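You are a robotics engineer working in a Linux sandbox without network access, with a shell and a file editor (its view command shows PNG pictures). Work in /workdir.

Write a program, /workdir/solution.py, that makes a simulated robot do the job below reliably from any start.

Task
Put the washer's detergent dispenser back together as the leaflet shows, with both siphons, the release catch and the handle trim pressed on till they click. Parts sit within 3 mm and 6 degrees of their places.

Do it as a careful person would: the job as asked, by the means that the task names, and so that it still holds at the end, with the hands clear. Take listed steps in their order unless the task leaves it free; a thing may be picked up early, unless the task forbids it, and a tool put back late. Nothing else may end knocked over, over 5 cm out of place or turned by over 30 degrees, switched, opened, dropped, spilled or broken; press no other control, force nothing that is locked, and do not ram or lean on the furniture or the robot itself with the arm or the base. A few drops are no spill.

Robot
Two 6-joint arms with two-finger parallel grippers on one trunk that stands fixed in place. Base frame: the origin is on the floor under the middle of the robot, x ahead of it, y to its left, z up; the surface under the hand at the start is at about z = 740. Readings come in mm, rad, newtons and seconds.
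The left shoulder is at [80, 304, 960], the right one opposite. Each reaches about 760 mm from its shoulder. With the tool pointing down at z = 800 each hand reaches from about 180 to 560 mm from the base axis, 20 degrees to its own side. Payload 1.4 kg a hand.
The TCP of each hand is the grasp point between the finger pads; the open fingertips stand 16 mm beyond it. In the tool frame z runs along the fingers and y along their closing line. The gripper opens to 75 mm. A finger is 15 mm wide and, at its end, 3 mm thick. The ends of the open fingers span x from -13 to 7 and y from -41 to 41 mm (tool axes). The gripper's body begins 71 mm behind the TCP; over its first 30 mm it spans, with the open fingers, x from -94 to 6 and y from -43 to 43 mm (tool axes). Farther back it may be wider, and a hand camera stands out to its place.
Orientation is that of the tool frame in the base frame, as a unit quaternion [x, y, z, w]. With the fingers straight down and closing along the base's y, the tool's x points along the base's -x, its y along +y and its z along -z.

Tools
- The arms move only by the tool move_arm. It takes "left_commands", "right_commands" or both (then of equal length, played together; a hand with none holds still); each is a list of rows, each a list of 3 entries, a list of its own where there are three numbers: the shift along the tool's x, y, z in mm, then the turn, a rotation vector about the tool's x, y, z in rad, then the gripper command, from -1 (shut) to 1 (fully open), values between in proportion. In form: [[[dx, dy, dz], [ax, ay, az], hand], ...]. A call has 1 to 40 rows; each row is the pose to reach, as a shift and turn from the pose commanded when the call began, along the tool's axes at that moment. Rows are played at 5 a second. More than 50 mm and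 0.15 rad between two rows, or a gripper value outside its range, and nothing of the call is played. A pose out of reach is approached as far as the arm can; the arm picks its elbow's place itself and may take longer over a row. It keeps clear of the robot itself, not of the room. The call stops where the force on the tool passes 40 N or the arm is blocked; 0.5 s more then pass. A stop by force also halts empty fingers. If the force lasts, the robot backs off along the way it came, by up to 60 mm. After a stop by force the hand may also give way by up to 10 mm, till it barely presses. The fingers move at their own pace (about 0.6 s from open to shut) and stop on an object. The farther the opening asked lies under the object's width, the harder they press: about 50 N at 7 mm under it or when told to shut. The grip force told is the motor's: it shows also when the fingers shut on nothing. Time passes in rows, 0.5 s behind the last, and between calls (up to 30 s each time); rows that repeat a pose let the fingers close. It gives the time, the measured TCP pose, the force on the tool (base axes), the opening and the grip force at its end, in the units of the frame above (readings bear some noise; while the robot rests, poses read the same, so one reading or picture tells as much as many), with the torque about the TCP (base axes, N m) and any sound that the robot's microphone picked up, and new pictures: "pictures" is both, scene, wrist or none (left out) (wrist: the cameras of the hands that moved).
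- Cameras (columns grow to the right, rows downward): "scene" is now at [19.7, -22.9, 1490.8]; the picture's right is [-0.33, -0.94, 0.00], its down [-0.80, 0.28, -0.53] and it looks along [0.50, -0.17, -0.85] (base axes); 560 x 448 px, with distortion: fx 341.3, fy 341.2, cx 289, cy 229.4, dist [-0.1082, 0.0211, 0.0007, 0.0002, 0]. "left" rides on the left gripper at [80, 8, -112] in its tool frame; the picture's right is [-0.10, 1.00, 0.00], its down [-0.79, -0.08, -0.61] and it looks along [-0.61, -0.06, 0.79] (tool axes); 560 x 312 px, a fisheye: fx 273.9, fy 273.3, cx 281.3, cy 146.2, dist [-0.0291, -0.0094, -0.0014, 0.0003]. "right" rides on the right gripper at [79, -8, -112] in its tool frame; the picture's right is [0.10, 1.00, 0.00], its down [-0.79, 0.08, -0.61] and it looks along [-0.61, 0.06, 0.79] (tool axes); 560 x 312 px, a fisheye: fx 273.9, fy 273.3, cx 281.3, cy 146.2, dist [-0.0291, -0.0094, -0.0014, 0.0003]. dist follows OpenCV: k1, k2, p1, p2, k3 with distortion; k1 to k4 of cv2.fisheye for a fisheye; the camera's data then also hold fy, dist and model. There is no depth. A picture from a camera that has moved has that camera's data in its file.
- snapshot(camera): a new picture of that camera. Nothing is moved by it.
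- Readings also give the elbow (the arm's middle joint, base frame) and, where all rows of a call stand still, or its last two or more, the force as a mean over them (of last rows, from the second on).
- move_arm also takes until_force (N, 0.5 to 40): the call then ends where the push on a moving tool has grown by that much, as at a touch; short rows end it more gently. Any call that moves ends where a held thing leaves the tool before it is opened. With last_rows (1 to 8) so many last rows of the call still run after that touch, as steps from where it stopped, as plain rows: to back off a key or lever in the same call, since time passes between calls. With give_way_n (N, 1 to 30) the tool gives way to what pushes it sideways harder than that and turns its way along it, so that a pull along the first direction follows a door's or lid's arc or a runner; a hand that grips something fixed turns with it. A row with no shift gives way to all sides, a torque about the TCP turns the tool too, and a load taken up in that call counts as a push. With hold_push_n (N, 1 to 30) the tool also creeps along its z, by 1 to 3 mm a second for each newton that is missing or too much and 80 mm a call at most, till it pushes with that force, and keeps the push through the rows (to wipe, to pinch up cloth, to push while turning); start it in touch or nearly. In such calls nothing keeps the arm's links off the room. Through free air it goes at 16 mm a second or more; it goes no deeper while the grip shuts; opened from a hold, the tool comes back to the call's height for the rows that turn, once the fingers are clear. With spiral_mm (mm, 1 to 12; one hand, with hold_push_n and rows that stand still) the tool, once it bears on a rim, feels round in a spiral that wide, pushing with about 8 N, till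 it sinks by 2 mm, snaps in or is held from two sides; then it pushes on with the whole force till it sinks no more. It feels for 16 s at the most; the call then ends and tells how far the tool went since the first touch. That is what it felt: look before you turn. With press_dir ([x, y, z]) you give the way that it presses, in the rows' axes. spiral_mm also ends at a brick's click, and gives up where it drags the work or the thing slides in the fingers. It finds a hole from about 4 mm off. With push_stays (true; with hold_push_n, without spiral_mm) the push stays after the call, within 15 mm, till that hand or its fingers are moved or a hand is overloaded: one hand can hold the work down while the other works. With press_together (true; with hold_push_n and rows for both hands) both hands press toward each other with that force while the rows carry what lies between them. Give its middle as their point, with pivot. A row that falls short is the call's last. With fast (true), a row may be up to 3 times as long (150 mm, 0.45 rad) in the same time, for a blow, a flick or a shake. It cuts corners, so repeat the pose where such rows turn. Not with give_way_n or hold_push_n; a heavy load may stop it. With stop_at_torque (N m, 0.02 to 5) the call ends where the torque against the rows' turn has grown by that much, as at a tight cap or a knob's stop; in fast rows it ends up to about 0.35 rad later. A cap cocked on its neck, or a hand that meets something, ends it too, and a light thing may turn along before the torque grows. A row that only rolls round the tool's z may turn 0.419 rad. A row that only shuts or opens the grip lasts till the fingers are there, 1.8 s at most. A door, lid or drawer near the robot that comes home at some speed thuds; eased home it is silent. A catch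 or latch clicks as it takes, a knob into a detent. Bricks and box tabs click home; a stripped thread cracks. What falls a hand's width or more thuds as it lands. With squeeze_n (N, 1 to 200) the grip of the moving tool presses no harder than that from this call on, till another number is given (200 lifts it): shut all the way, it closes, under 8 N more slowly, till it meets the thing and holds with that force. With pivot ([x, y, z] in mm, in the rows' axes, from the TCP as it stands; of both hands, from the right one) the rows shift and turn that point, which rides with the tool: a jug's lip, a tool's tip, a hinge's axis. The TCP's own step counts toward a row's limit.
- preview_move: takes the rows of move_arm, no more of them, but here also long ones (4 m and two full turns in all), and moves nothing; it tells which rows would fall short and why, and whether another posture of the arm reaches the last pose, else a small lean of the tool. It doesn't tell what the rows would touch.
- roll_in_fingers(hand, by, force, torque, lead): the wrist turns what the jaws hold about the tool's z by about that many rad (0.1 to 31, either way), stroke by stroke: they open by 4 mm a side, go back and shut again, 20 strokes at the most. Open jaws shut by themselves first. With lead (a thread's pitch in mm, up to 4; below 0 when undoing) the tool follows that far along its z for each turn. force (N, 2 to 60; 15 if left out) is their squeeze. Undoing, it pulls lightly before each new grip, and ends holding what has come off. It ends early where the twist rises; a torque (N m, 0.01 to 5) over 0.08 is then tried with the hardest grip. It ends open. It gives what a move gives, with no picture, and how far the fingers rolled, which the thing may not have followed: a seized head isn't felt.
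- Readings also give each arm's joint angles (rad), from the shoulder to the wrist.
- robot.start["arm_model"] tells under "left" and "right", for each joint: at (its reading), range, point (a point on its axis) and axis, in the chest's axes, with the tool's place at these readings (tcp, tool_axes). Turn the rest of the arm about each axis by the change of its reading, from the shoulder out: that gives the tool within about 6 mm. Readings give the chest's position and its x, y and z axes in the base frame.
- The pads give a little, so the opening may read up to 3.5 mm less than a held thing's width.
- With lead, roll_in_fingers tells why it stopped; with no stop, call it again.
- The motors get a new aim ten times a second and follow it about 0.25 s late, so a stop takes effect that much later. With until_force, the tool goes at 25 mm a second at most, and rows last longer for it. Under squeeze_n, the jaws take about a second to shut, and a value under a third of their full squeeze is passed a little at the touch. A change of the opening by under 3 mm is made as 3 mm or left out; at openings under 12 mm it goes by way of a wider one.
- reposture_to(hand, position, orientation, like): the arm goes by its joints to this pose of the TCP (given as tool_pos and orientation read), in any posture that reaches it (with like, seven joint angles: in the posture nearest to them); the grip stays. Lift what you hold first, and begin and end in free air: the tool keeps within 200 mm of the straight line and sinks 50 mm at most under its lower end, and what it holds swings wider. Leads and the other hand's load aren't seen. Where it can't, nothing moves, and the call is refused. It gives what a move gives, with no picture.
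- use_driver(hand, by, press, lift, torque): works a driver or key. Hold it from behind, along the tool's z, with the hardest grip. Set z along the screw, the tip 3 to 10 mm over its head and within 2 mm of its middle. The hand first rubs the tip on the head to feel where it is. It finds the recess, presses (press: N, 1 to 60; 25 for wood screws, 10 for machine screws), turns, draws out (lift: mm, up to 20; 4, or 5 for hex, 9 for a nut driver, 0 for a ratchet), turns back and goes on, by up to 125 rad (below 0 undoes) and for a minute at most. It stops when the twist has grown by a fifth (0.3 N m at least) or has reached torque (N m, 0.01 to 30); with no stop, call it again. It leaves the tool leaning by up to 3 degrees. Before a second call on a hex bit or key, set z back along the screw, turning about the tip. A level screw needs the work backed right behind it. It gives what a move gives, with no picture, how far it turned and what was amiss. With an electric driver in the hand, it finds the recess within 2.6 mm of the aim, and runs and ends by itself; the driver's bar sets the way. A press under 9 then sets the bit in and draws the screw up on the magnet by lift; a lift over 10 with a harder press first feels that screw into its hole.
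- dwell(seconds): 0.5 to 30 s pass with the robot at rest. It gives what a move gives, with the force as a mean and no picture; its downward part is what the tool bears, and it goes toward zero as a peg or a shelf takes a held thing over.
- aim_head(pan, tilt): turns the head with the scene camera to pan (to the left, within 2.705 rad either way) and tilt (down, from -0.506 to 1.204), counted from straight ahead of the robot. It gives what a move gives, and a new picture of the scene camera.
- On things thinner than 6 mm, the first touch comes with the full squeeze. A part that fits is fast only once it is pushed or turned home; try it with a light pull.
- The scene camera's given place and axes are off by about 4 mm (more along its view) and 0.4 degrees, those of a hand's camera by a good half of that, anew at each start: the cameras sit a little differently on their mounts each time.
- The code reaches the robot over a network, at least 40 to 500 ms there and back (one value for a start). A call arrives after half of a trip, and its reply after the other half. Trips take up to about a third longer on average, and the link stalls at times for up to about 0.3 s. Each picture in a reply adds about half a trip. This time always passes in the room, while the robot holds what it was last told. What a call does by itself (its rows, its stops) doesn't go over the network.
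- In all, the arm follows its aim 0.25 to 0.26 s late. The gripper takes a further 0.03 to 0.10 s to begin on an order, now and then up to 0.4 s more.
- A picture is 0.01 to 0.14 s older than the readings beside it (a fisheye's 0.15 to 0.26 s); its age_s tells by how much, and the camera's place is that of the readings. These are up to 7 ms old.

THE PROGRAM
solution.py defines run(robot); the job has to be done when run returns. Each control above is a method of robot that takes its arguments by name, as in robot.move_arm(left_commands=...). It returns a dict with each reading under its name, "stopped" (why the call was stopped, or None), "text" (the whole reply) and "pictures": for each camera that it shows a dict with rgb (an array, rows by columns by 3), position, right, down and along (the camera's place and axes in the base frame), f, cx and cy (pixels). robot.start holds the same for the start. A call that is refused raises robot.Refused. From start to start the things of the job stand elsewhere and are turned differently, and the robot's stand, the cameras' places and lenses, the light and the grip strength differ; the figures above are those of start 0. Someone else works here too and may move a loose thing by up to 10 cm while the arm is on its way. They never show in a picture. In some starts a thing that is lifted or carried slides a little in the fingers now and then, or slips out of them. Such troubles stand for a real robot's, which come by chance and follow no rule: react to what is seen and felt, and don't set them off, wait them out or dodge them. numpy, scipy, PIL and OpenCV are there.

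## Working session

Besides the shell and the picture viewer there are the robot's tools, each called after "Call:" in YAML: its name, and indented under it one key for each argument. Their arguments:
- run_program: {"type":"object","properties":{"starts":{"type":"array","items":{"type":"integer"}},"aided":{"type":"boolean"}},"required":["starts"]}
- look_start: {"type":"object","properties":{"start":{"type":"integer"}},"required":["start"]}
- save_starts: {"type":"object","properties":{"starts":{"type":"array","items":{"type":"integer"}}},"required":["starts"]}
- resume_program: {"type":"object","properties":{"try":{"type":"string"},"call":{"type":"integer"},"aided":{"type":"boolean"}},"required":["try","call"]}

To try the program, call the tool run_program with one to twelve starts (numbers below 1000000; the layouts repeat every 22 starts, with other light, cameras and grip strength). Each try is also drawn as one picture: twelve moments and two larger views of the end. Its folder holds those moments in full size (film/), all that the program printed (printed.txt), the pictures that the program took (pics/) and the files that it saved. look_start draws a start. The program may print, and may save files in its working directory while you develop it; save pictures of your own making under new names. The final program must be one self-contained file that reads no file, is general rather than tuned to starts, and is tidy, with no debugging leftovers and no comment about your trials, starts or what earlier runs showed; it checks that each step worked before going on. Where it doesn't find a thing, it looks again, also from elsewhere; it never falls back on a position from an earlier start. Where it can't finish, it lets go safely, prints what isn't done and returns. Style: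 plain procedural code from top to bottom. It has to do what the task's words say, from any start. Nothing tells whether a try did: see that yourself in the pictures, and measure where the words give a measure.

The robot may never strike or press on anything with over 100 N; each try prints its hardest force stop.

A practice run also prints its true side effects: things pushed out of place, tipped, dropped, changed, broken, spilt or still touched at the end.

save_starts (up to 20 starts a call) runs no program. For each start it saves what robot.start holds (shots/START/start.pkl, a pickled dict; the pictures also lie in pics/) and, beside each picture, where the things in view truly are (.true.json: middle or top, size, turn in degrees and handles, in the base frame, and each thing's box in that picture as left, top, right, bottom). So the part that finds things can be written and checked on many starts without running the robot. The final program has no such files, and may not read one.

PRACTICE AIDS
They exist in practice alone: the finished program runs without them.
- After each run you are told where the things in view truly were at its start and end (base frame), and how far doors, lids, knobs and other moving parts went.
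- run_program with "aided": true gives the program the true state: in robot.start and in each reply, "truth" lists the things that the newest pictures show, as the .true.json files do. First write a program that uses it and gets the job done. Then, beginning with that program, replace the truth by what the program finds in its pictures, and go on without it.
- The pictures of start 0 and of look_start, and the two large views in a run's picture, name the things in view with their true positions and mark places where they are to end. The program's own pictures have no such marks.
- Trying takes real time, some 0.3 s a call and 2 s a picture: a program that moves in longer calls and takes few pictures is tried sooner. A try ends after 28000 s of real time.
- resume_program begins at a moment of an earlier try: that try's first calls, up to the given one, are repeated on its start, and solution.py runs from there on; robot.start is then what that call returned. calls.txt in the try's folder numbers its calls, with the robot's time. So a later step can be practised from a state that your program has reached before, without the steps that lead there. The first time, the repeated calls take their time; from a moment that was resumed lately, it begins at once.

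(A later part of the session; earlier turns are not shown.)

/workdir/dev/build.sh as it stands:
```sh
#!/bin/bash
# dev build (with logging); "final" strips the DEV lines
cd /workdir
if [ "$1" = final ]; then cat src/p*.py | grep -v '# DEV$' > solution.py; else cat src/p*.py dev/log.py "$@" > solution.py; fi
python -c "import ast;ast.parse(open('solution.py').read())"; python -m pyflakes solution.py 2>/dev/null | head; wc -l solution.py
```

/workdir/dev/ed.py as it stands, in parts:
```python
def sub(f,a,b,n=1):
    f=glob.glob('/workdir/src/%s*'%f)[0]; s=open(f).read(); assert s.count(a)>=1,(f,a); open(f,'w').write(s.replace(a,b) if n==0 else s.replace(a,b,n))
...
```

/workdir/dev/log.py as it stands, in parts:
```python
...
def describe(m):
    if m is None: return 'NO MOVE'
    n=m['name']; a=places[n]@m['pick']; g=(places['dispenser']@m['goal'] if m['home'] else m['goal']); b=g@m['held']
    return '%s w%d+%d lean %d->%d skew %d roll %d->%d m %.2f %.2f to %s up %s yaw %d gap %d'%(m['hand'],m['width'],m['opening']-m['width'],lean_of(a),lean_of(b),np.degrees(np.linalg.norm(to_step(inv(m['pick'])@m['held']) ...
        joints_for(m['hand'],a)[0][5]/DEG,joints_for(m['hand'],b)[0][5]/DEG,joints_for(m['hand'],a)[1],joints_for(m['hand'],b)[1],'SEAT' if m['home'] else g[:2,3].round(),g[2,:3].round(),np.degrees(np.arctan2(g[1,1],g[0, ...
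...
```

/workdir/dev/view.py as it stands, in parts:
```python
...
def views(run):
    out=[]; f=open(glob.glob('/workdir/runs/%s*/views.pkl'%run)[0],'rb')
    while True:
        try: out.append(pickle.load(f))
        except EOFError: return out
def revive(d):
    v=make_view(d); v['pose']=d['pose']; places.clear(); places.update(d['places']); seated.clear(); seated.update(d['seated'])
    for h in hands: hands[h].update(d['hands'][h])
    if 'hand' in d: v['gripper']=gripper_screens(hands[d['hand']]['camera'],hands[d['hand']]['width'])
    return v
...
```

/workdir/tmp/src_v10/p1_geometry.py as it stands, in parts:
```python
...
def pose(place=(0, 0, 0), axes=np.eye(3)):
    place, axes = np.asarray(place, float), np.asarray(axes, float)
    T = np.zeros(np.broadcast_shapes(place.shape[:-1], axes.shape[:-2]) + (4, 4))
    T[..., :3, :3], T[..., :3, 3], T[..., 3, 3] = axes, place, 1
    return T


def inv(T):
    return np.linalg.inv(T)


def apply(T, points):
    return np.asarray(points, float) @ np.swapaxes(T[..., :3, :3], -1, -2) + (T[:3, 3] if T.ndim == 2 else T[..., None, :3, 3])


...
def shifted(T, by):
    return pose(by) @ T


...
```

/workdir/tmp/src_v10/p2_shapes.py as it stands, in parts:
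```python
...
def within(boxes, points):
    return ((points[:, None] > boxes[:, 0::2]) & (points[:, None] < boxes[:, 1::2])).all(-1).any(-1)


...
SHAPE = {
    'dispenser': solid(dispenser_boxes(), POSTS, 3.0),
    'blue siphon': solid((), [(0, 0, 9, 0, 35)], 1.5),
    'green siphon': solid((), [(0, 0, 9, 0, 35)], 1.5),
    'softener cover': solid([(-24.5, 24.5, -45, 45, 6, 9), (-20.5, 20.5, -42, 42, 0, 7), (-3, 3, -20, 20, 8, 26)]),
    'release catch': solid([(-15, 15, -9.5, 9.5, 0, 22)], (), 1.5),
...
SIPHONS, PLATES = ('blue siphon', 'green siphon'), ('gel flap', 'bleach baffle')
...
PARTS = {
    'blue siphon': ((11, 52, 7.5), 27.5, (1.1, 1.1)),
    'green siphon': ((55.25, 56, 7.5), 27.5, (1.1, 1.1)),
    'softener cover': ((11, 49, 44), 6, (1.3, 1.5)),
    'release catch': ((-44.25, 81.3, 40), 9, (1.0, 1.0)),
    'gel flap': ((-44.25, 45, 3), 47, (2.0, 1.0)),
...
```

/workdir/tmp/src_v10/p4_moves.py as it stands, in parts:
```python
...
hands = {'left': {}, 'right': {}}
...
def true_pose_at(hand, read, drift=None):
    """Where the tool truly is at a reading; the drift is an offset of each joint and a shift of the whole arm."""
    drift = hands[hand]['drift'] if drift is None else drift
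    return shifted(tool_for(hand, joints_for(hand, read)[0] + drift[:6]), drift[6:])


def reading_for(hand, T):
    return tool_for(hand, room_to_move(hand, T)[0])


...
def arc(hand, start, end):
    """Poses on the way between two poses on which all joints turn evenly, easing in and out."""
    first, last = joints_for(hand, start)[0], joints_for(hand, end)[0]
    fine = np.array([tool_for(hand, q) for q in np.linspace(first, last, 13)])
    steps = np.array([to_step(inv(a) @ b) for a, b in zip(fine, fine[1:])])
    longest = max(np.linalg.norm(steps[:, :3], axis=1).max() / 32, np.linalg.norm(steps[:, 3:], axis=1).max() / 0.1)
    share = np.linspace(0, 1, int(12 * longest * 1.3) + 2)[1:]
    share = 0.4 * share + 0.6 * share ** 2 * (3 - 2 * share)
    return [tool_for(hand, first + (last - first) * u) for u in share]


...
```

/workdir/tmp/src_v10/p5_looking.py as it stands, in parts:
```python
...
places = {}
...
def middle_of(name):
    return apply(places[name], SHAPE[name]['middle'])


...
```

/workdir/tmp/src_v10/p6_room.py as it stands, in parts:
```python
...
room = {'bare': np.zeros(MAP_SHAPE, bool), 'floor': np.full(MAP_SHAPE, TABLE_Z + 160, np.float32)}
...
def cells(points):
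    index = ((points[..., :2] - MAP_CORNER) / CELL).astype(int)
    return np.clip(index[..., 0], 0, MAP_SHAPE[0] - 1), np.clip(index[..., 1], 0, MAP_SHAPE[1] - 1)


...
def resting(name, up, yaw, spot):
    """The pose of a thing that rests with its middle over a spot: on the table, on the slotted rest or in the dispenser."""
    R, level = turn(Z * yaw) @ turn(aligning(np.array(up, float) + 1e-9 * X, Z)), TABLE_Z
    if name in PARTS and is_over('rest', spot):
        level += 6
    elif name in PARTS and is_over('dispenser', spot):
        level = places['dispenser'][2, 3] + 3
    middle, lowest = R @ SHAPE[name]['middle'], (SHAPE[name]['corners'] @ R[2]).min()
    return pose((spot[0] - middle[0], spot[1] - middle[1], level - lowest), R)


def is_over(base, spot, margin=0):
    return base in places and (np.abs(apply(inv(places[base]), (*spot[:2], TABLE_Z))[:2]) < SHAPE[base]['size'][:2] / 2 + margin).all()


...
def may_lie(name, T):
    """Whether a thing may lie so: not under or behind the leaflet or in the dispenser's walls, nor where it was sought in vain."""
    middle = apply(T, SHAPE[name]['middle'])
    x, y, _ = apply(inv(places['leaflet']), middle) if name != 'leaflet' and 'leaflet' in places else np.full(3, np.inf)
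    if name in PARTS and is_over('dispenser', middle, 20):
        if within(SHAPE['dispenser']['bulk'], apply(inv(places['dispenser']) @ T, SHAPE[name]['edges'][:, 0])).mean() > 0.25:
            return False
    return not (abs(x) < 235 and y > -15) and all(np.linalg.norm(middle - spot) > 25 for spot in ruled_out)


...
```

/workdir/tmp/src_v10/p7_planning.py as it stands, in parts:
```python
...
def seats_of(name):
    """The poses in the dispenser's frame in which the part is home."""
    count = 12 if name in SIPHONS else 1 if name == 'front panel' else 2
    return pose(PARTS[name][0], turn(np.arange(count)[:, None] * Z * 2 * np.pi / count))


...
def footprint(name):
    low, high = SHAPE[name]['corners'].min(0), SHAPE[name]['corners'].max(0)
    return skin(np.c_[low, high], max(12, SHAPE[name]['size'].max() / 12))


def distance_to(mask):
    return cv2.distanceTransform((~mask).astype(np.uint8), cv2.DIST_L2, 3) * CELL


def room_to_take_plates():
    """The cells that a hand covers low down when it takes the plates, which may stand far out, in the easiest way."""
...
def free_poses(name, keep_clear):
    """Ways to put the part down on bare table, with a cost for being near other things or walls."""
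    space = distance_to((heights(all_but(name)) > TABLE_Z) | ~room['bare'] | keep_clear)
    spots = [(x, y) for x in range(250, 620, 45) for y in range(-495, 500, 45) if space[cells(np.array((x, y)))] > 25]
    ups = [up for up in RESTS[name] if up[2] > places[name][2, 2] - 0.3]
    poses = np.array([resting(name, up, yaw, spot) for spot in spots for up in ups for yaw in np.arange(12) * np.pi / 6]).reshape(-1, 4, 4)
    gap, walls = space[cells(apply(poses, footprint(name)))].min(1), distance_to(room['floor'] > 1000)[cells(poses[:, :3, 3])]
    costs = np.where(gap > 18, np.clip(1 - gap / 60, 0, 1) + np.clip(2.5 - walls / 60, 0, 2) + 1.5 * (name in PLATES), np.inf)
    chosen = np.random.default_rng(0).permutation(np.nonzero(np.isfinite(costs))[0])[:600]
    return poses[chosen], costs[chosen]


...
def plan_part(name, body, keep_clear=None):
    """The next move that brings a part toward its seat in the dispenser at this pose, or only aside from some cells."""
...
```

```bash
cd /workdir
cat dev/ed.py; cat > tmp/u2.py <<'E'
import sys,zlib; A=sys.argv; __name__='x'; exec(open('/workdir/dev/view.py').read())
for run in sorted(glob.glob('/workdir/runs/%s_*'%A[1])):
    run=run.split('/')[-1]; out=[]
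    for k,d in enumerate(views(run)):
        if d['tag']!='lifted' or not d.get('move'): continue
        v=revive(d); room.update(pickle.loads(zlib.decompress(d['room']))); mv=d['move']; hand=mv['hand']; st=hands[hand]
        edge=distance_to(~room['table'])-distance_to(room['table'])
        goal=places['dispenser']@shifted(mv['goal'],Z*50) if mv['home'] else shifted(mv['goal'],Z*30)
        end=reading_for(hand,goal@inv(st['held'])); path=arc(hand,st['aim'],end)
        e=[edge[cells(apply(true_pose_at(hand,T)@st['held'],SHAPE[mv['name']]['middle']))] for T in [st['aim']]+path]
        if min(e)<90: out.append('%s%s %d/%d/%d'%(mv['name'][:5],'*' if mv['home'] else '',e[0],min(e),e[-1]))
    print(run[-3:],'L%d'%(int(run[-3:])%22),', '.join(out),flush=True)
E
(python tmp/u2.py 052 > tmp/o1.txt 2>&1 &) ; python tmp/u2.py 046 > tmp/o2.txt 2>&1; sleep 20; cat tmp/o1.txt tmp/o2.txt
```

```text
def sub(f,a,b,n=1):
    f=glob.glob('/workdir/src/%s*'%f)[0]; s=open(f).read(); assert s.count(a)>=1,(f,a); open(f,'w').write(s.replace(a,b) if n==0 else s.replace(a,b,n))
def between(f,a,b,new):
    f=glob.glob('/workdir/src/%s*'%f)[0]; s=open(f).read(); i=s.index(a); j=s.index(b,i) if b else len(s); open(f,'w').write(s[:i]+new+s[j:])
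import glob
374 L0 gel f* 89/89/286
377 L3 
379 L5 
382 L8 
385 L11 blue  246/51/51, blue  51/51/223
388 L14 green* 89/89/345
389 L15 
391 L17 gel f 290/87/87, gel f* 86/86/266, front 123/57/57, front* 53/53/149
392 L18 blue  76/76/91, blue  84/84/263, softe* 19/19/246, front 199/64/86, bleac 355/82/82, bleac* 84/84/204, front* 86/79/106
393 L19 blue  91/82/95
394 L20 
395 L21 
352 L0 softe* 87/87/347, gel f 279/86/86, gel f* 81/81/338
355 L3 blue  133/80/93
359 L7 blue  70/70/183
361 L9 
362 L10 
363 L11 
364 L12 
366 L14 
368 L16 
369 L17 gel f 290/89/89, gel f* 84/84/273, front 123/60/60, bleac 295/68/68, bleac* 67/67/171, front* 65/65/156
370 L18 softe* 22/22/246, front 199/60/82, bleac 350/89/89, front* 82/73/106
371 L19 
```

```bash
cd /workdir && sed -n 1,147p src/p2_shapes.py | grep -n "def \|panel\|skin'" | cut -c1-200; cat > tmp/u3.py <<'E'
import sys,zlib,time; A=sys.argv; __name__='x'; exec(open('/workdir/dev/view.py').read())
V=views('052_start391')
print(len(SHAPE['dispenser']['skin']),len(SHAPE['dispenser']['edges']),SHAPE['front panel']['bulk'])
def share(name,T):
    return within(SHAPE[name]['bulk']+(3,-3)*3,apply(inv(T)@places['dispenser'],SHAPE['dispenser']['skin'][::5])).mean()
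for k in (169,171,176,177,179):
    revive(V[k]); t=time.time(); print(k,middle_of('front panel').round(),'%.4f'%share('front panel',places['front panel']),may_lie('front panel',places['front panel']),time.time()-t)
seat=places['dispenser']@seats_of('front panel')[0]
for d in ((0,0,0),(0,2,0),(0,4,0),(0,6,0),(0,4,20),(4,4,-3)): print(d,'%.4f'%share('front panel',seat@pose(np.array(d,float))))
E
python tmp/u3.py
```

```text
3:def within(boxes, points):
7:def skin(box, spacing):
14:def solid(boxes=(), cylinders=(), spacing=2.0, most=99):
41:            'corners': corners, 'skin': np.concatenate([skin(box, 1.4) for box in bulk]),
45:def dispenser_boxes():
53:def plate_boxes(width):
57:def rest_boxes():
62:def panel_boxes():
73:def finger_corners(opening, sign, rows):
77:def open_fingers():
98:    'front panel': solid(panel_boxes(), [(x, 0, 2.5, 65, 73) for x in (-35, 35)], 1.5, 20),
107:         'bleach baffle': [Z, Y, X], 'front panel': [Z, Y, -Y, (0, -0.9, 0.44)], 'handle trim': [Z]}
122:    'front panel': ((0, -103.6, 1.5), 22, (1.5, 1.1)),
139:    'front panel': [((x, 0, z), Y, 16, (x / 60) ** 2) for x in (-80, -20, 0, 20, 80) for z in (60, 50)] + LYING_PANEL_HOLDS,
145:         'front panel': ((0, 10), (0, 10, 20, 30)), 'handle trim': ((0, 12, 25, 40), (0, 10, 20))}
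102604 1506 [[-95.   95.   -8.    8.    0.   66. ]
 [-59.  -51.    7.   21.   50.   56.5]
 [-59.  -51.   13.   21.   26.5  51. ]
 [ 51.   59.    7.   21.   50.   56.5]
 [ 51.   59.   13.   21.   26.5  51. ]
 [-37.5 -32.5  -2.5   2.5  65.   73. ]
 [ 32.5  37.5  -2.5   2.5  65.   73. ]]
169 [ 455. -137.  780.] 0.0074 True 0.005976200103759766
171 [ 452. -134.  768.] 0.0288 True 0.004597663879394531
176 [ 315. -154.  754.] 0.0325 True 0.004606485366821289
177 [ 319. -146.  758.] 0.0329 True 0.0046558380126953125
179 [ 312. -260.  757.] 0.0090 True 0.004446983337402344
(0, 0, 0) 0.0000
(0, 2, 0) 0.0000
(0, 4, 0) 0.0421
(0, 6, 0) 0.0518
(0, 4, 20) 0.0239
(4, 4, -3) 0.0468
```

```bash
cd /workdir && cat > tmp/end052.txt <<'E'
374 522 -240 768 20 | 465 -212 779 -160 | 570 -209 779 -160 | 515 -190 800 19 | 554 -331 781 20 | - | 452 -178 794 19 | 556 -337 818 20
377 373 3 765 -20 | 347 60 776 -20 | 429 -6 776 160 | 400 45 797 -21 | 338 -89 778 -20 | 444 36 765 -94 | 359 94 791 -20 | 336 -95 815 -20
379 367 38 767 -161 | 423 10 779 -161 | 318 8 777 -161 | 372 -12 799 19 | 335 131 779 -161 | 333 -33 766 8 | 435 -23 794 -161 | 332 137 816 -160
382 371 0 767 -161 | 427 -27 779 -161 | 322 -29 778 -160 | 376 -49 799 20 | 339 93 779 -161 | 337 -71 766 29 | 439 -61 794 20 | 336 99 816 -160
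385 399 -82 767 161 | 427 -139 779 161 | 343 -76 777 -19 | 373 -125 798 -19 | 431 11 780 161 | 329 -117 765 85 | 415 -172 794 -20 | 432 18 816 161
388 461 281 768 1 | 417 326 779 -180 | 517 294 779 -179 | 471 331 800 0 | 462 184 781 1 | 515 338 768 39 | 416 362 794 -179 | 462 176 818 -179
389 374 1 767 -159 | 431 -26 780 -159 | 326 -30 778 -159 | 381 -49 799 20 | 340 92 779 -159 | 342 -71 766 -173 | 444 -59 794 22 | 337 99 816 20
392 428 -82 767 -140 | 491 -88 780 -140 | 394 -126 779 -140 | 450 -126 800 -140 | 366 -7 778 -140 | 422 -160 768 141 | 514 -115 795 -140 | 361 -1 814 -141
393 401 2 767 -140 | 463 -4 780 39 | 365 -42 778 -141 | 423 -41 800 -140 | 339 78 779 -140 | 394 -76 767 -22 | 486 -32 795 40 | 334 84 816 -140
394 371 -43 767 -160 | 428 -70 779 20 | 323 -73 777 20 | 378 -92 799 -160 | 338 49 779 -160 | 339 -114 766 -175 | 440 -104 794 21 | 335 56 816 21
395 384 301 767 -143 | 446 290 779 -143 | 346 258 778 -144 | 404 255 799 -143 | 326 379 779 -143 | 373 223 766 75 | 467 262 794 35 | 321 385 815 36
E
head -2 tmp/end039.txt; cat dev/chk.py; python dev/chk.py tmp/end052.txt; awk '/SEATED front panel/{f=1} f' runs/052_start392/printed.txt | grep "tap\|plan\|shut\|SEAT\|press\|home\|ins" | cut -c1-150 | awk 'NR<8 || /tap|SEAT|home/'
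```

```text
330 522 -279 768 -160|579 -307 779 -160|474 -309 779 -161|528 -328 800 -161|489 -187 781 -160|488 -350 768 106|591 -340 794 -160|487 -180 818 -161
331 401 161 765 -160|458 134 776 -160|353 131 776 20|407 111 797 -160|366 252 778 -160|368 90 765 -15|470 100 791 -161|364 259 815 -161
"""chk.py file : rows 'start  disp(x y z yaw) flap baffle cover panel green catch trim' from the reply's end truth"""
import sys,numpy as np
W=dict(flap=(-44.25,45,10.5),baffle=(55.25,12,10.5),cover=(11,49,32),panel=(0,-97,13),green=(55.25,56,0),catch=(-44.25,81.3,26),trim=(0,-103.8,49.5))
for l in open(sys.argv[1]):
    if not l.strip(): continue
    v=[float(x) for x in l.replace(',',' ').replace('|',' ').split()]; s=int(v[0]); P=np.array(v[1:]).reshape(-1,4); d=P[0]; P=P[1:]; want=np.array(list(W.values()))
    best=None
    for a in np.radians(d[3]+np.arange(-.5,.51,.1)):
        R=np.array([[np.cos(a),np.sin(a),0],[-np.sin(a),np.cos(a),0],[0,0,1]]); rel=(P[:,:3]-d[:3])@R.T; e=rel-want
        A=np.r_[want[:,:2]]; t=np.linalg.lstsq(A,e[:,2],rcond=None)[0]; t=t*min(1,0.035/np.linalg.norm(t)); e[:,2]-=A@t; e[:,:2]+=want[:,2:]*t
        if best is None or (e**2).sum()<best[0]: best=((e**2).sum(),e,t)
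    n=np.linalg.norm(best[1],axis=1); yaw=np.abs((P[:,3]-d[3]+90)%180-90); yaw[4]=0; yaw[3]=abs((P[3,3]-d[3]+180)%360-180)
    print(s,'worst %.1f mm %s'%(n.max(),list(W)[n.argmax()]),'%.0f deg %s'%(yaw.max(),list(W)[yaw.argmax()]),'tilt %.1f'%np.degrees(np.linalg.norm(best[2])),n.round(1))
#176 SEATED front panel clicked False t=1069
inspect handle trim right 0.90 [ 307.5 -233.4  747. ] [0. 0. 1.]
#177 plan handle trim 1.2 right w16+24 lean 0->0 skew 0 roll -32->4 m 0.80 0.41 to SEAT up [-0. -0.  1.] yaw 129 gap 9
#181   shut 15.1 [ 0.7 -0.   0.2][-0.  -0.2 -0. ]
#182   ins 0.99 0.86 [-1.2  1.4 37.4] [ 0.2  0.7 -0.2] hand 15.1 [0.  0.1 0.3][-0.  0. -0.]
  ins 0.97 0.69 [1.5 0.7 9.7] [-0.1  0.6 -0.2] hand 15.1 [0.  0.1 0.1][-0.  -0.1  0.1]
  ins 0.95 0.68 [ 0.3 -3.5 13.2] [-0.   0.2  0.1] hand 15.1 [0.1 0.1 0.3][-0. -0. -0.]
#187   tap [0. 0.] [-1.2  0.8  5.5] level 5.0
#189   tap [-1.  -0.5] [-1.2 -1.4  6.1] level 5.5
#191   tap [ 0.5 -0.2] [-1.7 -0.4  6.3] level 5.8
#192   tap [1.2 0. ] [-1.  -0.4  6. ] level 6.1
#193   tap [1.5 0. ] [0.5 0.6 6.4] level 6.0
#195   tap [-2.5  0.2] [-3.3 -0.5  5.9] level 6.1
#196   tap [ 1.5 -0.8] [ 1.5 -0.2  6.7] level 6.0
#198   tap [-2.   0.8] [-0.5  0.8  6.8] level 6.1
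#200   tap [ 1.  -1.2] [-0.2 -0.9  5.9] level 6.2
#202   tap [-2.8  1. ] [-4.1  0.2  6.3] level 6.1
#204   tap [3.  0.5] [1.  0.  6.3] level 6.2
#206   tap [3.2 0.5] [3.1 0.1 6.3] level 6.3
#208   tap [ 0.  -1.8] [-1.6 -1.4  6.1] level 6.3
#210   tap [1.2 1.8] [0.2 0.9 5.8] level 6.3
#212   tap [2.2 1.5] [1.  2.2 6.7] level 6.2
#214   tap [-2.2  1.5] [-2.2  2.1  0.6] level 6.3
  home? handle trim 0.92 [ 0.8 -2.8  0.1][0.  0.  0.5]
#217 SEATED handle trim clicked True t=1258
  home? softener cover 0.91 [ 0.1 -2.6  0. ][-0.   0.  -0.2]
#218   home? gel flap 0.85 [ 0.5  2.3 -0. ][-0.1  0.   0.1]
#219   home? bleach baffle 0.94 [ 1.6 -2.2  0.3][0.  0.1 0.6]Traceback (most recent call last):
  File "/workdir/dev/chk.py", line 6, in <module>
    v=[float(x) for x in l.replace(',',' ').replace('|',' ').split()]; s=int(v[0]); P=np.array(v[1:]).reshape(-1,4); d=P[0]; P=P[1:]; want=np.array(list(W.values()))
       ~~~~~^^^
ValueError: could not convert string to float: '-'
```

```bash
cd /workdir && python - <<'E'
s=open('dev/chk.py').read()
s=s.replace("l.replace(',',' ').replace('|',' ')","l.replace('| - |','| nan nan nan nan |').replace(',',' ').replace('|',' ')").replace("e=rel-want","e=np.nan_to_num(rel-want)").replace("yaw[4]=0;","yaw=np.nan_to_num(yaw); yaw[4]=0;")
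open('dev/chk.py','w').write(s)
exec(open('dev/ed.py').read())
sub('p4','''    longest = max(np.linalg.norm(steps[:, :3], axis=1).max() / 32, np.linalg.norm(steps[:, 3:], axis=1).max() / 0.1)
''','''    bending = abs(last[2] - first[2]) / 12 * np.linalg.norm(fine[:, :2, 2], axis=1).max()  # a leaning hand trails a fast elbow
    longest = max(np.linalg.norm(steps[:, :3], axis=1).max() / 32, np.linalg.norm(steps[:, 3:], axis=1).max() / 0.1, bending / 0.04)
''')
sub('p7','''    """Ways to put the part down on bare table, with a cost for being near other things or walls."""''','''    """Ways to put the part down on bare table, with a cost for being near other things, walls or the table's edge."""''')
sub('p7','''    gap, walls = space[cells(apply(poses, footprint(name)))].min(1), distance_to(room['floor'] > 1000)[cells(poses[:, :3, 3])]
    costs = np.where(gap > 18, np.clip(1 - gap / 60, 0, 1) + np.clip(2.5 - walls / 60, 0, 2) + 1.5 * (name in PLATES), np.inf)
''','''    ground, walls = cells(apply(poses, footprint(name))), distance_to(room['floor'] > 1000)[cells(poses[:, :3, 3])]
    gap, edge = space[ground].min(1), distance_to(~room['table'])[ground].min(1)
    nearness = np.clip(1 - gap / 60, 0, 1) + np.clip(2.5 - walls / 60, 0, 2) + 2.5 * np.clip(1 - edge / 110, 0, 1)
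    costs = np.where(gap > 18, nearness + 1.5 * (name in PLATES), np.inf)
''')
sub('p6','''        level = places['dispenser'][2, 3] + 3
''','''        level = places['dispenser'][2, 3] + (50 if name == 'front panel' else 3)
''')
sub('p6','''rests with its middle over a spot: on the table, on the slotted rest or in the dispenser."""''','''rests with its middle over a spot: on the table, the slotted rest or the dispenser's floor or rim."""''')
sub('p6','''    if name in PARTS and is_over('dispenser', middle, 20):
''','''    if name == 'front panel' and is_over('dispenser', middle, -3) and middle[2] < places['dispenser'][2, 3] + 44:
        return False
    if name in PARTS and is_over('dispenser', middle, 20):
''')
E
python dev/chk.py tmp/end052.txt; cat dev/off.py; cat > tmp/u4.py <<'E'
import sys,zlib,time; A=sys.argv; __name__='x'; exec(open('/workdir/dev/view.py').read())
for run in A[1:]:
    V=views(run); print('==',run)
    for k,d in enumerate(V):
        if d['tag']=='lifted' and d['move'] and not d['move']['home'] and d['move']['name']!='dispenser':
            j=max(i for i in range(k) if V[i]['tag']=='inspect'); v=revive(V[j]); room.update(pickle.loads(zlib.decompress(V[j]['room'])))
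            name=d['move']['name']; edge=distance_to(~room['table']); print(j,name,'was',describe(d['move'])[-62:],'edge',edge[cells(apply(d['move']['goal'],footprint(name)))].min().round())
            aside=name=='front panel' and not all(p in seated for p in PLATES)
            m=plan_part(name,places['dispenser'],room_to_take_plates() if aside else None)
            if m and not m['home']: print('      edge',edge[cells(apply(m['goal'],footprint(name)))].min().round(),flush=True)
E
for r in 052_start391 052_start392 052_start385; do (python tmp/u4.py $r > tmp/o_$r.txt 2>&1 &); done; sleep 150; cat tmp/o_052*.txt | cut -c1-170
```

```text
374 worst 1.3 mm trim 1 deg cover tilt 0.0 [0.8 1.2 0.8 0.8 0.  1.  1.3]
377 worst 1.5 mm panel 1 deg cover tilt 0.0 [0.9 1.  0.5 1.5 0.4 1.2 1.1]
379 worst 1.4 mm panel 1 deg trim tilt 1.1 [0.5 0.9 0.1 1.4 0.4 1.4 0.9]
382 worst 1.4 mm panel 1 deg baffle tilt 0.8 [1.2 1.4 0.9 1.4 0.7 1.2 0.9]
385 worst 1.7 mm trim 1 deg catch tilt 1.5 [0.8 1.1 1.1 1.7 0.8 1.1 1.7]
388 worst 1.3 mm trim 1 deg flap tilt 0.0 [1.  1.1 1.  0.1 0.8 0.2 1.3]
389 worst 1.5 mm flap 1 deg cover tilt 1.1 [1.5 1.4 0.7 0.5 0.5 0.8 0.9]
392 worst 1.6 mm baffle 1 deg trim tilt 1.4 [1.4 1.6 0.5 0.7 0.7 0.6 0.7]
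393 worst 2.0 mm trim 1 deg flap tilt 1.1 [1.5 1.4 1.8 1.2 0.4 0.7 2. ]
394 worst 1.6 mm trim 1 deg catch tilt 1.1 [0.5 0.5 1.5 1.  1.  0.4 1.6]
395 worst 1.3 mm baffle 2 deg catch tilt 0.9 [1.3 1.3 0.4 0.1 0.9 0.6 0.9]
import glob,json,pickle,time,sys
for _f in sorted(glob.glob('/workdir/src/p*.py')): exec(compile(open(_f).read(),_f,'exec'))
exec(open('/workdir/dev/log.py').read())
np.set_printoptions(precision=2,suppress=True,linewidth=170)
def load(f):
    p=json.load(open(f[:-4]+'.json')); p['rgb']=cv2.imread(f)[...,::-1].copy(); p['file']=f; return p
def tile(ims,cols):
    H=max(i.shape[0] for i in ims); W=max(i.shape[1] for i in ims)
    ims=[np.pad(i,((0,H-i.shape[0]),(0,W-i.shape[1]),(0,0))) for i in ims]
    while len(ims)%cols: ims.append(np.zeros_like(ims[0]))
    return np.vstack([np.hstack(ims[i:i+cols]) for i in range(0,len(ims),cols)])
def overlay(view,items,size=330,label='',full=False):
    px=[outline(view,n,T)[1:4:2] for n,T in items]; allp=np.vstack([p[0] for p in px]+[np.zeros((0,2))])
    if len(allp)==0 or full: allp=np.array([[0,0],view['rgb'].shape[1::-1]])
    lo=np.maximum(allp.min(0)-12,0).astype(int); hi=np.minimum(allp.max(0)+12,view['rgb'].shape[1::-1]).astype(int)
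    sc=min(size/(hi-lo).max(),6)
    im=(255*(view['rgb'][lo[1]:hi[1],lo[0]:hi[0],::-1]/255.)**.7).astype(np.uint8)
    im=cv2.resize(im,None,fx=sc,fy=sc,interpolation=cv2.INTER_CUBIC)
    for p,b in px:
        for u,k in zip(((p-lo+.5)*sc-.5).round().astype(int),b):
            if 0<=u[0]<im.shape[1] and 0<=u[1]<im.shape[0]: im[u[1],u[0]]=(0,255,255) if k else (255,255,0)
    if view['model']=='fisheye': im=im[::-1,::-1].copy()
    cv2.putText(im,label,(2,11),0,.38,(0,255,255),1); return im
def ortho(p,Tc,o,a,b,ra,rb,sc=5,grid=10,gamma=.7):
    A=np.arange(ra[0],ra[1],1/sc); B=np.arange(rb[1],rb[0],-1/sc)
    P=np.array(o,float)+A[None,:,None]*np.array(a,float)+B[:,None,None]*np.array(b,float)
    uv=project(p,apply(Tc,P)).astype(np.float32)
    im=cv2.remap(p['rgb'][...,::-1].copy(),uv,None,cv2.INTER_CUBIC); im=(255*(im/255.)**gamma).astype(np.uint8)
    for x in np.arange(np.ceil(ra[0]/grid)*grid,ra[1],grid):
        U=int(round((x-ra[0])*sc)); cv2.putText(im,'%d'%x,(U-8,10),0,.35,(0,255,255),1)
        for y in np.arange(np.ceil(rb[0]/grid)*grid,rb[1],grid):
            V=int(round((rb[1]-y)*sc)); cv2.circle(im,(U,V),1,(0,255,255),-1); cv2.putText(im,'%d'%y,(0,V+4),0,.35,(0,255,255),1)
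    return im
def true_pose(t):
    n=t['name'].replace('detergent ',''); R=turn(Z*t['yaw']*DEG)
    return pose(np.array(t['centre'])-R@SHAPE[n]['middle'],R)
== 052_start385
6 release catch was ->25 m 0.63 0.35 to [ 520. -315.] up [0. 0. 1.] yaw -30 gap 24 edge 241.0
plan release catch inf NO MOVE
36 blue siphon was 7->-33 m 0.58 1.00 to [250.  62.] up [1. 0. 0.] yaw 180 gap 24 edge 44.0
plan blue siphon 6.4 right w18+24 lean 20->20 skew 0 roll 55->-111 m 0.17 0.11 to [ 430. -422.] up [1. 0. 0.] yaw 0 gap 24
      edge 155.0
43 blue siphon was 27->67 m 0.55 0.71 to [ 430. -270.] up [0. 0. 1.] yaw 0 gap 24 edge 214.0
plan blue siphon 4.3 right w18+24 lean 50->-39 skew 0 roll -27->67 m 0.55 0.71 to [ 430. -270.] up [0. 0. 1.] yaw 0 gap 24
      edge 214.0
63 green siphon was l 12->2 m 0.87 0.78 to [400.  81.] up [1. 0. 0.] yaw 59 gap 24 edge 162.0
plan green siphon 7.0 left w18+24 lean 0->0 skew 0 roll 12->2 m 0.87 0.78 to [400.  81.] up [1. 0. 0.] yaw 59 gap 24
      edge 162.0
71 green siphon was >-48 m 0.29 0.60 to [ 340. -405.] up [0. 0. 1.] yaw 149 gap 24 edge 122.0
plan green siphon 5.5 right w18+24 lean 49->-39 skew 0 roll 96->-48 m 0.29 0.60 to [ 340. -405.] up [0. 0. 1.] yaw 149 gap 24
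      edge 122.0
92 softener cover was ->-58 m 0.08 0.46 to [ 340. -405.] up [0. 0. 1.] yaw 30 gap 24 edge 86.0
plan softener cover 4.4 right w6+24 lean 50->50 skew 0 roll 20->-74 m 0.08 0.68 to [ 385. -315.] up [0. 0. 1.] yaw 59 gap 24
      edge 136.0
== 052_start391
20 blue siphon was ->96 m 0.32 0.37 to [ 439. -390.] up [1. 0. 0.] yaw 149 gap 24 edge 246.0
plan blue siphon 5.6 right w18+24 lean 0->0 skew 0 roll 34->96 m 0.32 0.37 to [ 439. -390.] up [1. 0. 0.] yaw 149 gap 24
      edge 246.0
27 blue siphon was >-63 m 0.32 0.62 to [ 385. -495.] up [0. 0. 1.] yaw 149 gap 24 edge 203.0
plan blue siphon 4.3 right w18+24 lean 49->-39 skew 0 roll -99->-63 m 0.32 0.62 to [ 385. -495.] up [0. 0. 1.] yaw 149 gap 24
      edge 203.0
50 green siphon was >-46 m 0.67 0.67 to [ 490. -441.] up [1. 0. 0.] yaw 119 gap 24 edge 273.0
plan green siphon 4.3 right w18+24 lean 50->-39 skew 0 roll -105->-90 m 0.22 0.49 to [ 385. -450.] up [0. 0. 1.] yaw 180 gap 24
      edge 214.0
59 green siphon was >92 m -0.10 0.44 to [ 484. -435.] up [1. 0. 0.] yaw 149 gap 24 edge 276.0
plan green siphon 4.2 right w18+24 lean 49->-39 skew 0 roll -53->86 m 0.78 0.55 to [ 430. -360.] up [0. 0. 1.] yaw -30 gap 24
      edge 246.0
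68 green siphon was ->86 m 0.29 0.55 to [ 430. -360.] up [0. 0. 1.] yaw -30 gap 24 edge 246.0
plan green siphon 4.2 right w18+24 lean 49->-39 skew 0 roll -101->86 m 0.29 0.55 to [ 430. -360.] up [0. 0. 1.] yaw -30 gap 24
      edge 246.0
112 gel flap was 14->-22 m 0.07 0.55 to [295. -45.] up [0. 0. 1.] yaw 90 gap 24 edge 65.0
plan gel flap 8.9 left w22+24 lean 70->70 skew 0 roll -14->-14 m 0.07 0.46 to [430.  45.] up [0. 0. 1.] yaw 120 gap 24
      edge 111.0
131 front panel was 4->-78 m 0.33 0.69 to [334.  48.] up [0. 0. 1.] yaw -30 gap 24 edge 21.0
plan front panel 3.5 right w16+24 lean 50->50 skew 0 roll 29->-94 m 0.06 0.41 to [ 526. -453.] up [0. 0. 1.] yaw 149 gap 24
      edge 215.0
140 bleach baffle was 10->-55 m 0.31 0.58 to [430.  45.] up [0. 0. 1.] yaw 90 gap 24 edge 106.0
plan bleach baffle 6.8 left w22+24 lean 60->60 skew 0 roll -10->-55 m 0.31 0.58 to [430.  45.] up [0. 0. 1.] yaw 90 gap 24
      edge 106.0
== 052_start392
7 blue siphon was >-93 m 0.79 0.43 to [ 241. -510.] up [1. 0. 0.] yaw -30 gap 24 edge 74.0
plan blue siphon 6.6 right w18+24 lean 0->0 skew 0 roll 47->87 m 0.79 0.53 to [331. -75.] up [1. 0. 0.] yaw -150 gap 24
      edge 126.0
24 blue siphon was ->67 m 0.18 0.55 to [ 430. -495.] up [0. 0. 1.] yaw -30 gap 24 edge 250.0
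plan blue siphon 4.9 right w18+24 lean 49->-39 skew 0 roll 107->67 m 0.18 0.55 to [ 430. -495.] up [0. 0. 1.] yaw -30 gap 24
      edge 250.0
46 green siphon was 99->46 m 0.32 0.95 to [ 295. -512.] up [1. 0. 0.] yaw 0 gap 24 edge 124.0
plan green siphon 6.1 right w18+24 lean 0->0 skew 0 roll -99->46 m 0.32 0.95 to [ 295. -512.] up [1. 0. 0.] yaw 0 gap 24
      edge 124.0
54 green siphon was >-21 m 0.46 0.35 to [ 295. -360.] up [0. 0. 1.] yaw 120 gap 24 edge 113.0
plan green siphon 4.6 right w18+24 lean 49->-39 skew 0 roll 63->-21 m 0.46 0.35 to [ 295. -360.] up [0. 0. 1.] yaw 120 gap 24
      edge 113.0
116 front panel was 9->-98 m 0.03 0.34 to [571. 222.] up [0. 0. 1.] yaw 149 gap 24 edge 47.0
plan front panel 4.3 left w16+24 lean -19->-20 skew 0 roll 109->-98 m 0.03 0.34 to [571. 222.] up [0. 0. 1.] yaw 149 gap 24
      edge 47.0
125 gel flap was >-15 m 0.13 0.62 to [ 295. -135.] up [0. 0. 1.] yaw -90 gap 24 edge 79.0
plan gel flap 8.7 left w22+24 lean 70->70 skew 0 roll -8->0 m 0.13 0.91 to [ 385. -270.] up [0. 0. 1.] yaw -60 gap 24
      edge 180.0
145 bleach baffle was 21->89 m 0.24 0.38 to [ 250. -405.] up [0. 0. 1.] yaw 0 gap 24 edge 82.0
plan bleach baffle 4.5 right w4+24 lean 50->50 skew 0 roll -21->53 m 0.24 0.77 to [ 475. -360.] up [0. 0. 1.] yaw 30 gap 24
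      edge 283.0
```

```bash
cd /workdir && dev/build.sh && rm -rf tmp/src_v11 && cp -r src tmp/src_v11
```

```text
2346 solution.py
```

Call:
run_program:
  starts: [396,397,398,400,402,403,405,406,407,410,413,414]

```text
start 396: the program ran to its end; ended at 1036 s after 337 calls; force stops 0; side effects: none; picture: runs/058_start396/film.png
truly, at the start (base frame, mm): detergent dispenser middle [550.0, -244.0, 768.0], turned -140.0 degrees; gel flap middle [689.0, 73.0, 779.0], turned -95.0 degrees; bleach baffle middle [679.0, -26.0, 779.0], turned -95.0 degrees; softener cover middle [267.0, -254.0, 753.0], turned -50.0 degrees; front panel middle [414.0, -39.0, 776.0], turned -84.0 degrees; blue siphon middle [322.0, -203.0, 749.0], turned -49.0 degrees; green siphon middle [482.0, -485.0, 749.0], turned 57.0 degrees; release catch middle [352.0, -275.0, 751.0], turned -170.0 degrees; handle trim middle [371.0, -366.0, 747.0], turned 52.0 degrees; drying mat middle [543.0, -237.0, 741.0], turned -140.0 degrees; leaflet middle [735.0, -419.0, 873.0], turned -133.0 degrees
truly, at the end (base frame, mm): detergent dispenser middle [520.0, -240.0, 768.0], turned 20.0 degrees; gel flap middle [464.0, -212.0, 779.0], turned -160.0 degrees; bleach baffle middle [569.0, -210.0, 779.0], turned 20.0 degrees; softener cover middle [514.0, -189.0, 800.0], turned 19.0 degrees; front panel middle [554.0, -332.0, 781.0], turned 20.0 degrees; green siphon middle [553.0, -169.0, 768.0], turned 45.0 degrees; release catch middle [451.0, -179.0, 794.0], turned 18.0 degrees; handle trim middle [556.0, -338.0, 818.0], turned 19.0 degrees
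................................................................................................................................................................................................................................................................................................................................................................................................................................................................................................................................................................................................................................................................................................................................................................................................................................................................................................................................................................................................................................................................................................................................................................................................................................................................................................................................................................................................................................................................................................................................................................................................................................................................................................................................................................................................................................................................................................................................................................................................................................................................................................................................................................................................................................................................................................................................................................................................................................................................................................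...................................................................................................

start 397: the program ran to its end; ended at 1070 s after 359 calls; force stops 0; side effects: none; picture: runs/058_start397/film.png
truly, at the start (base frame, mm): detergent dispenser middle [655.0, 49.0, 768.0], turned -85.0 degrees; gel flap middle [526.0, 383.0, 779.0], turned -81.0 degrees; bleach baffle middle [541.0, 284.0, 779.0], turned -81.0 degrees; softener cover middle [610.0, -133.0, 753.0], turned 107.0 degrees; front panel middle [672.0, 364.0, 781.0], turned -161.0 degrees; blue siphon middle [459.0, 174.0, 749.0], turned 150.0 degrees; green siphon middle [499.0, -248.0, 749.0], turned -127.0 degrees; release catch middle [484.0, 32.0, 751.0], turned 166.0 degrees; handle trim middle [382.0, 71.0, 747.0], turned 121.0 degrees; slotted rest middle [573.0, 340.0, 750.0], turned -81.0 degrees
truly, at the end (base frame, mm): detergent dispenser middle [400.0, 161.0, 765.0], turned -161.0 degrees; gel flap middle [457.0, 133.0, 776.0], turned -160.0 degrees; bleach baffle middle [353.0, 131.0, 776.0], turned 19.0 degrees; softener cover middle [406.0, 112.0, 797.0], turned -161.0 degrees; front panel middle [367.0, 253.0, 778.0], turned -161.0 degrees; green siphon middle [367.0, 90.0, 765.0], turned 73.0 degrees; release catch middle [469.0, 99.0, 791.0], turned -161.0 degrees; handle trim middle [365.0, 259.0, 815.0], turned -161.0 degrees
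................................................................................................................................................................................................................................................................................................................................................................................................................................................................................................................................................................................................................................................................................................................................................................................................................................................................................................................................................................................................................................................................................................................................................................................................................................................................................................................................................................................................................................................................................................................................................................................................................................................................................................................................................................................................................................................................................................................................................................................................................................................................................................................................................................................................................................................................................................................................................................................................................................................................................................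...................................................................................................

start 398: the program ran to its end; ended at 978 s after 332 calls; force stops 0; side effects: none; picture: runs/058_start398/film.png
truly, at the start (base frame, mm): detergent dispenser middle [430.0, -264.0, 767.0], turned -92.0 degrees; gel flap middle [455.0, 29.0, 779.0], turned -84.0 degrees; bleach baffle middle [466.0, -71.0, 779.0], turned -84.0 degrees; softener cover middle [380.0, -391.0, 753.0], turned 95.0 degrees; front panel middle [656.0, 53.0, 776.0], turned -70.0 degrees; blue siphon middle [375.0, -112.0, 749.0], turned 23.0 degrees; green siphon middle [610.0, -553.0, 749.0], turned -177.0 degrees; release catch middle [429.0, -456.0, 751.0], turned -166.0 degrees; handle trim middle [381.0, -530.0, 747.0], turned 93.0 degrees; drying mat middle [574.0, -283.0, 741.0], turned -93.0 degrees; slotted rest middle [500.0, -17.0, 750.0], turned -84.0 degrees
truly, at the end (base frame, mm): detergent dispenser middle [429.0, -264.0, 767.0], turned -93.0 degrees; gel flap middle [476.0, -222.0, 780.0], turned -93.0 degrees; bleach baffle middle [438.0, -320.0, 779.0], turned 87.0 degrees; softener cover middle [476.0, -277.0, 800.0], turned 88.0 degrees; front panel middle [331.0, -259.0, 778.0], turned -93.0 degrees; green siphon middle [483.0, -322.0, 768.0], turned 47.0 degrees; release catch middle [511.0, -224.0, 795.0], turned -93.0 degrees; handle trim middle [323.0, -259.0, 814.0], turned 88.0 degrees
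................................................................................................................................................................................................................................................................................................................................................................................................................................................................................................................................................................................................................................................................................................................................................................................................................................................................................................................................................................................................................................................................................................................................................................................................................................................................................................................................................................................................................................................................................................................................................................................................................................................................................................................................................................................................................................................................................................................................................................................................................................................................................................................................................................................................................................................................................................................................................................................................................................................................................................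...................................................................................................

start 400: the program ran to its end; ended at 953 s after 338 calls; force stops 0; side effects: none; picture: runs/058_start400/film.png
truly, at the start (base frame, mm): detergent dispenser middle [582.0, -5.0, 768.0], turned -84.0 degrees; gel flap middle [433.0, 278.0, 779.0], turned -82.0 degrees; bleach baffle middle [447.0, 178.0, 779.0], turned -82.0 degrees; softener cover middle [639.0, -288.0, 753.0], turned 117.0 degrees; front panel middle [597.0, 282.0, 780.0], turned 24.0 degrees; blue siphon middle [436.0, -276.0, 749.0], turned -160.0 degrees; green siphon middle [511.0, -207.0, 749.0], turned 104.0 degrees; release catch middle [402.0, 85.0, 751.0], turned 24.0 degrees; handle trim middle [407.0, -167.0, 747.0], turned -101.0 degrees; slotted rest middle [480.0, 233.0, 750.0], turned -82.0 degrees; drying mat middle [572.0, -6.0, 741.0], turned -84.0 degrees
truly, at the end (base frame, mm): detergent dispenser middle [372.0, -79.0, 767.0], turned -20.0 degrees; gel flap middle [345.0, -22.0, 778.0], turned -20.0 degrees; bleach baffle middle [428.0, -87.0, 779.0], turned -20.0 degrees; softener cover middle [398.0, -36.0, 799.0], turned 160.0 degrees; front panel middle [337.0, -170.0, 779.0], turned -20.0 degrees; green siphon middle [443.0, -45.0, 767.0], turned 147.0 degrees; release catch middle [358.0, 12.0, 793.0], turned -21.0 degrees; handle trim middle [334.0, -177.0, 815.0], turned 160.0 degrees; slotted rest middle [479.0, 233.0, 750.0], turned -82.0 degrees
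................................................................................................................................................................................................................................................................................................................................................................................................................................................................................................................................................................................................................................................................................................................................................................................................................................................................................................................................................................................................................................................................................................................................................................................................................................................................................................................................................................................................................................................................................................................................................................................................................................................................................................................................................................................................................................................................................................................................................................................................................................................................................................................................................................................................................................................................................................................................................................................................................................................................................................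...................................................................................................

start 402: the program ran to its end; ended at 1042 s after 362 calls; force stops 0; side effects: none; picture: runs/058_start402/film.png
truly, at the start (base frame, mm): detergent dispenser middle [353.0, -256.0, 767.0], turned -178.0 degrees; gel flap middle [483.0, 100.0, 779.0], turned -95.0 degrees; bleach baffle middle [475.0, 0.0, 779.0], turned -95.0 degrees; softener cover middle [619.0, -668.0, 753.0], turned -111.0 degrees; front panel middle [621.0, 105.0, 776.0], turned 125.0 degrees; blue siphon middle [538.0, -403.0, 749.0], turned -151.0 degrees; green siphon middle [465.0, -426.0, 749.0], turned 145.0 degrees; release catch middle [421.0, -555.0, 751.0], turned 116.0 degrees; handle trim middle [631.0, -319.0, 750.0], turned -90.0 degrees
truly, at the end (base frame, mm): detergent dispenser middle [368.0, -161.0, 767.0], turned -20.0 degrees; gel flap middle [342.0, -104.0, 778.0], turned -20.0 degrees; bleach baffle middle [423.0, -169.0, 780.0], turned 160.0 degrees; softener cover middle [394.0, -119.0, 800.0], turned -21.0 degrees; front panel middle [333.0, -252.0, 780.0], turned -20.0 degrees; green siphon middle [439.0, -127.0, 768.0], turned 53.0 degrees; release catch middle [354.0, -69.0, 793.0], turned 159.0 degrees; handle trim middle [329.0, -259.0, 816.0], turned 160.0 degrees
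................................................................................................................................................................................................................................................................................................................................................................................................................................................................................................................................................................................................................................................................................................................................................................................................................................................................................................................................................................................................................................................................................................................................................................................................................................................................................................................................................................................................................................................................................................................................................................................................................................................................................................................................................................................................................................................................................................................................................................................................................................................................................................................................................................................................................................................................................................................................................................................................................................................................................................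...................................................................................................

start 403: the program ran to its end; ended at 1163 s after 357 calls; force stops 0; side effects: none; picture: runs/058_start403/film.png
truly, at the start (base frame, mm): detergent dispenser middle [580.0, 100.0, 768.0], turned -90.0 degrees; gel flap middle [535.0, 426.0, 779.0], turned -104.0 degrees; bleach baffle middle [512.0, 329.0, 779.0], turned -104.0 degrees; softener cover middle [607.0, -80.0, 753.0], turned -105.0 degrees; front panel middle [344.0, 288.0, 776.0], turned 71.0 degrees; blue siphon middle [380.0, 10.0, 749.0], turned 17.0 degrees; green siphon middle [364.0, 78.0, 749.0], turned -30.0 degrees; release catch middle [409.0, 138.0, 751.0], turned -176.0 degrees; handle trim middle [669.0, -241.0, 747.0], turned -66.0 degrees; slotted rest middle [562.0, 368.0, 750.0], turned -104.0 degrees; drying mat middle [570.0, 100.0, 741.0], turned -90.0 degrees
truly, at the end (base frame, mm): detergent dispenser middle [460.0, 161.0, 768.0], turned -19.0 degrees; gel flap middle [434.0, 218.0, 779.0], turned 160.0 degrees; bleach baffle middle [516.0, 155.0, 781.0], turned 161.0 degrees; softener cover middle [486.0, 203.0, 801.0], turned -19.0 degrees; front panel middle [427.0, 70.0, 780.0], turned -19.0 degrees; blue siphon middle [488.0, 207.0, 769.0], turned -13.0 degrees; green siphon middle [531.0, 196.0, 770.0], turned 154.0 degrees; release catch middle [445.0, 253.0, 794.0], turned 162.0 degrees; handle trim middle [424.0, 63.0, 817.0], turned 161.0 degrees
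................................................................................................................................................................................................................................................................................................................................................................................................................................................................................................................................................................................................................................................................................................................................................................................................................................................................................................................................................................................................................................................................................................................................................................................................................................................................................................................................................................................................................................................................................................................................................................................................................................................................................................................................................................................................................................................................................................................................................................................................................................................................................................................................................................................................................................................................................................................................................................................................................................................................................................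...................................................................................................

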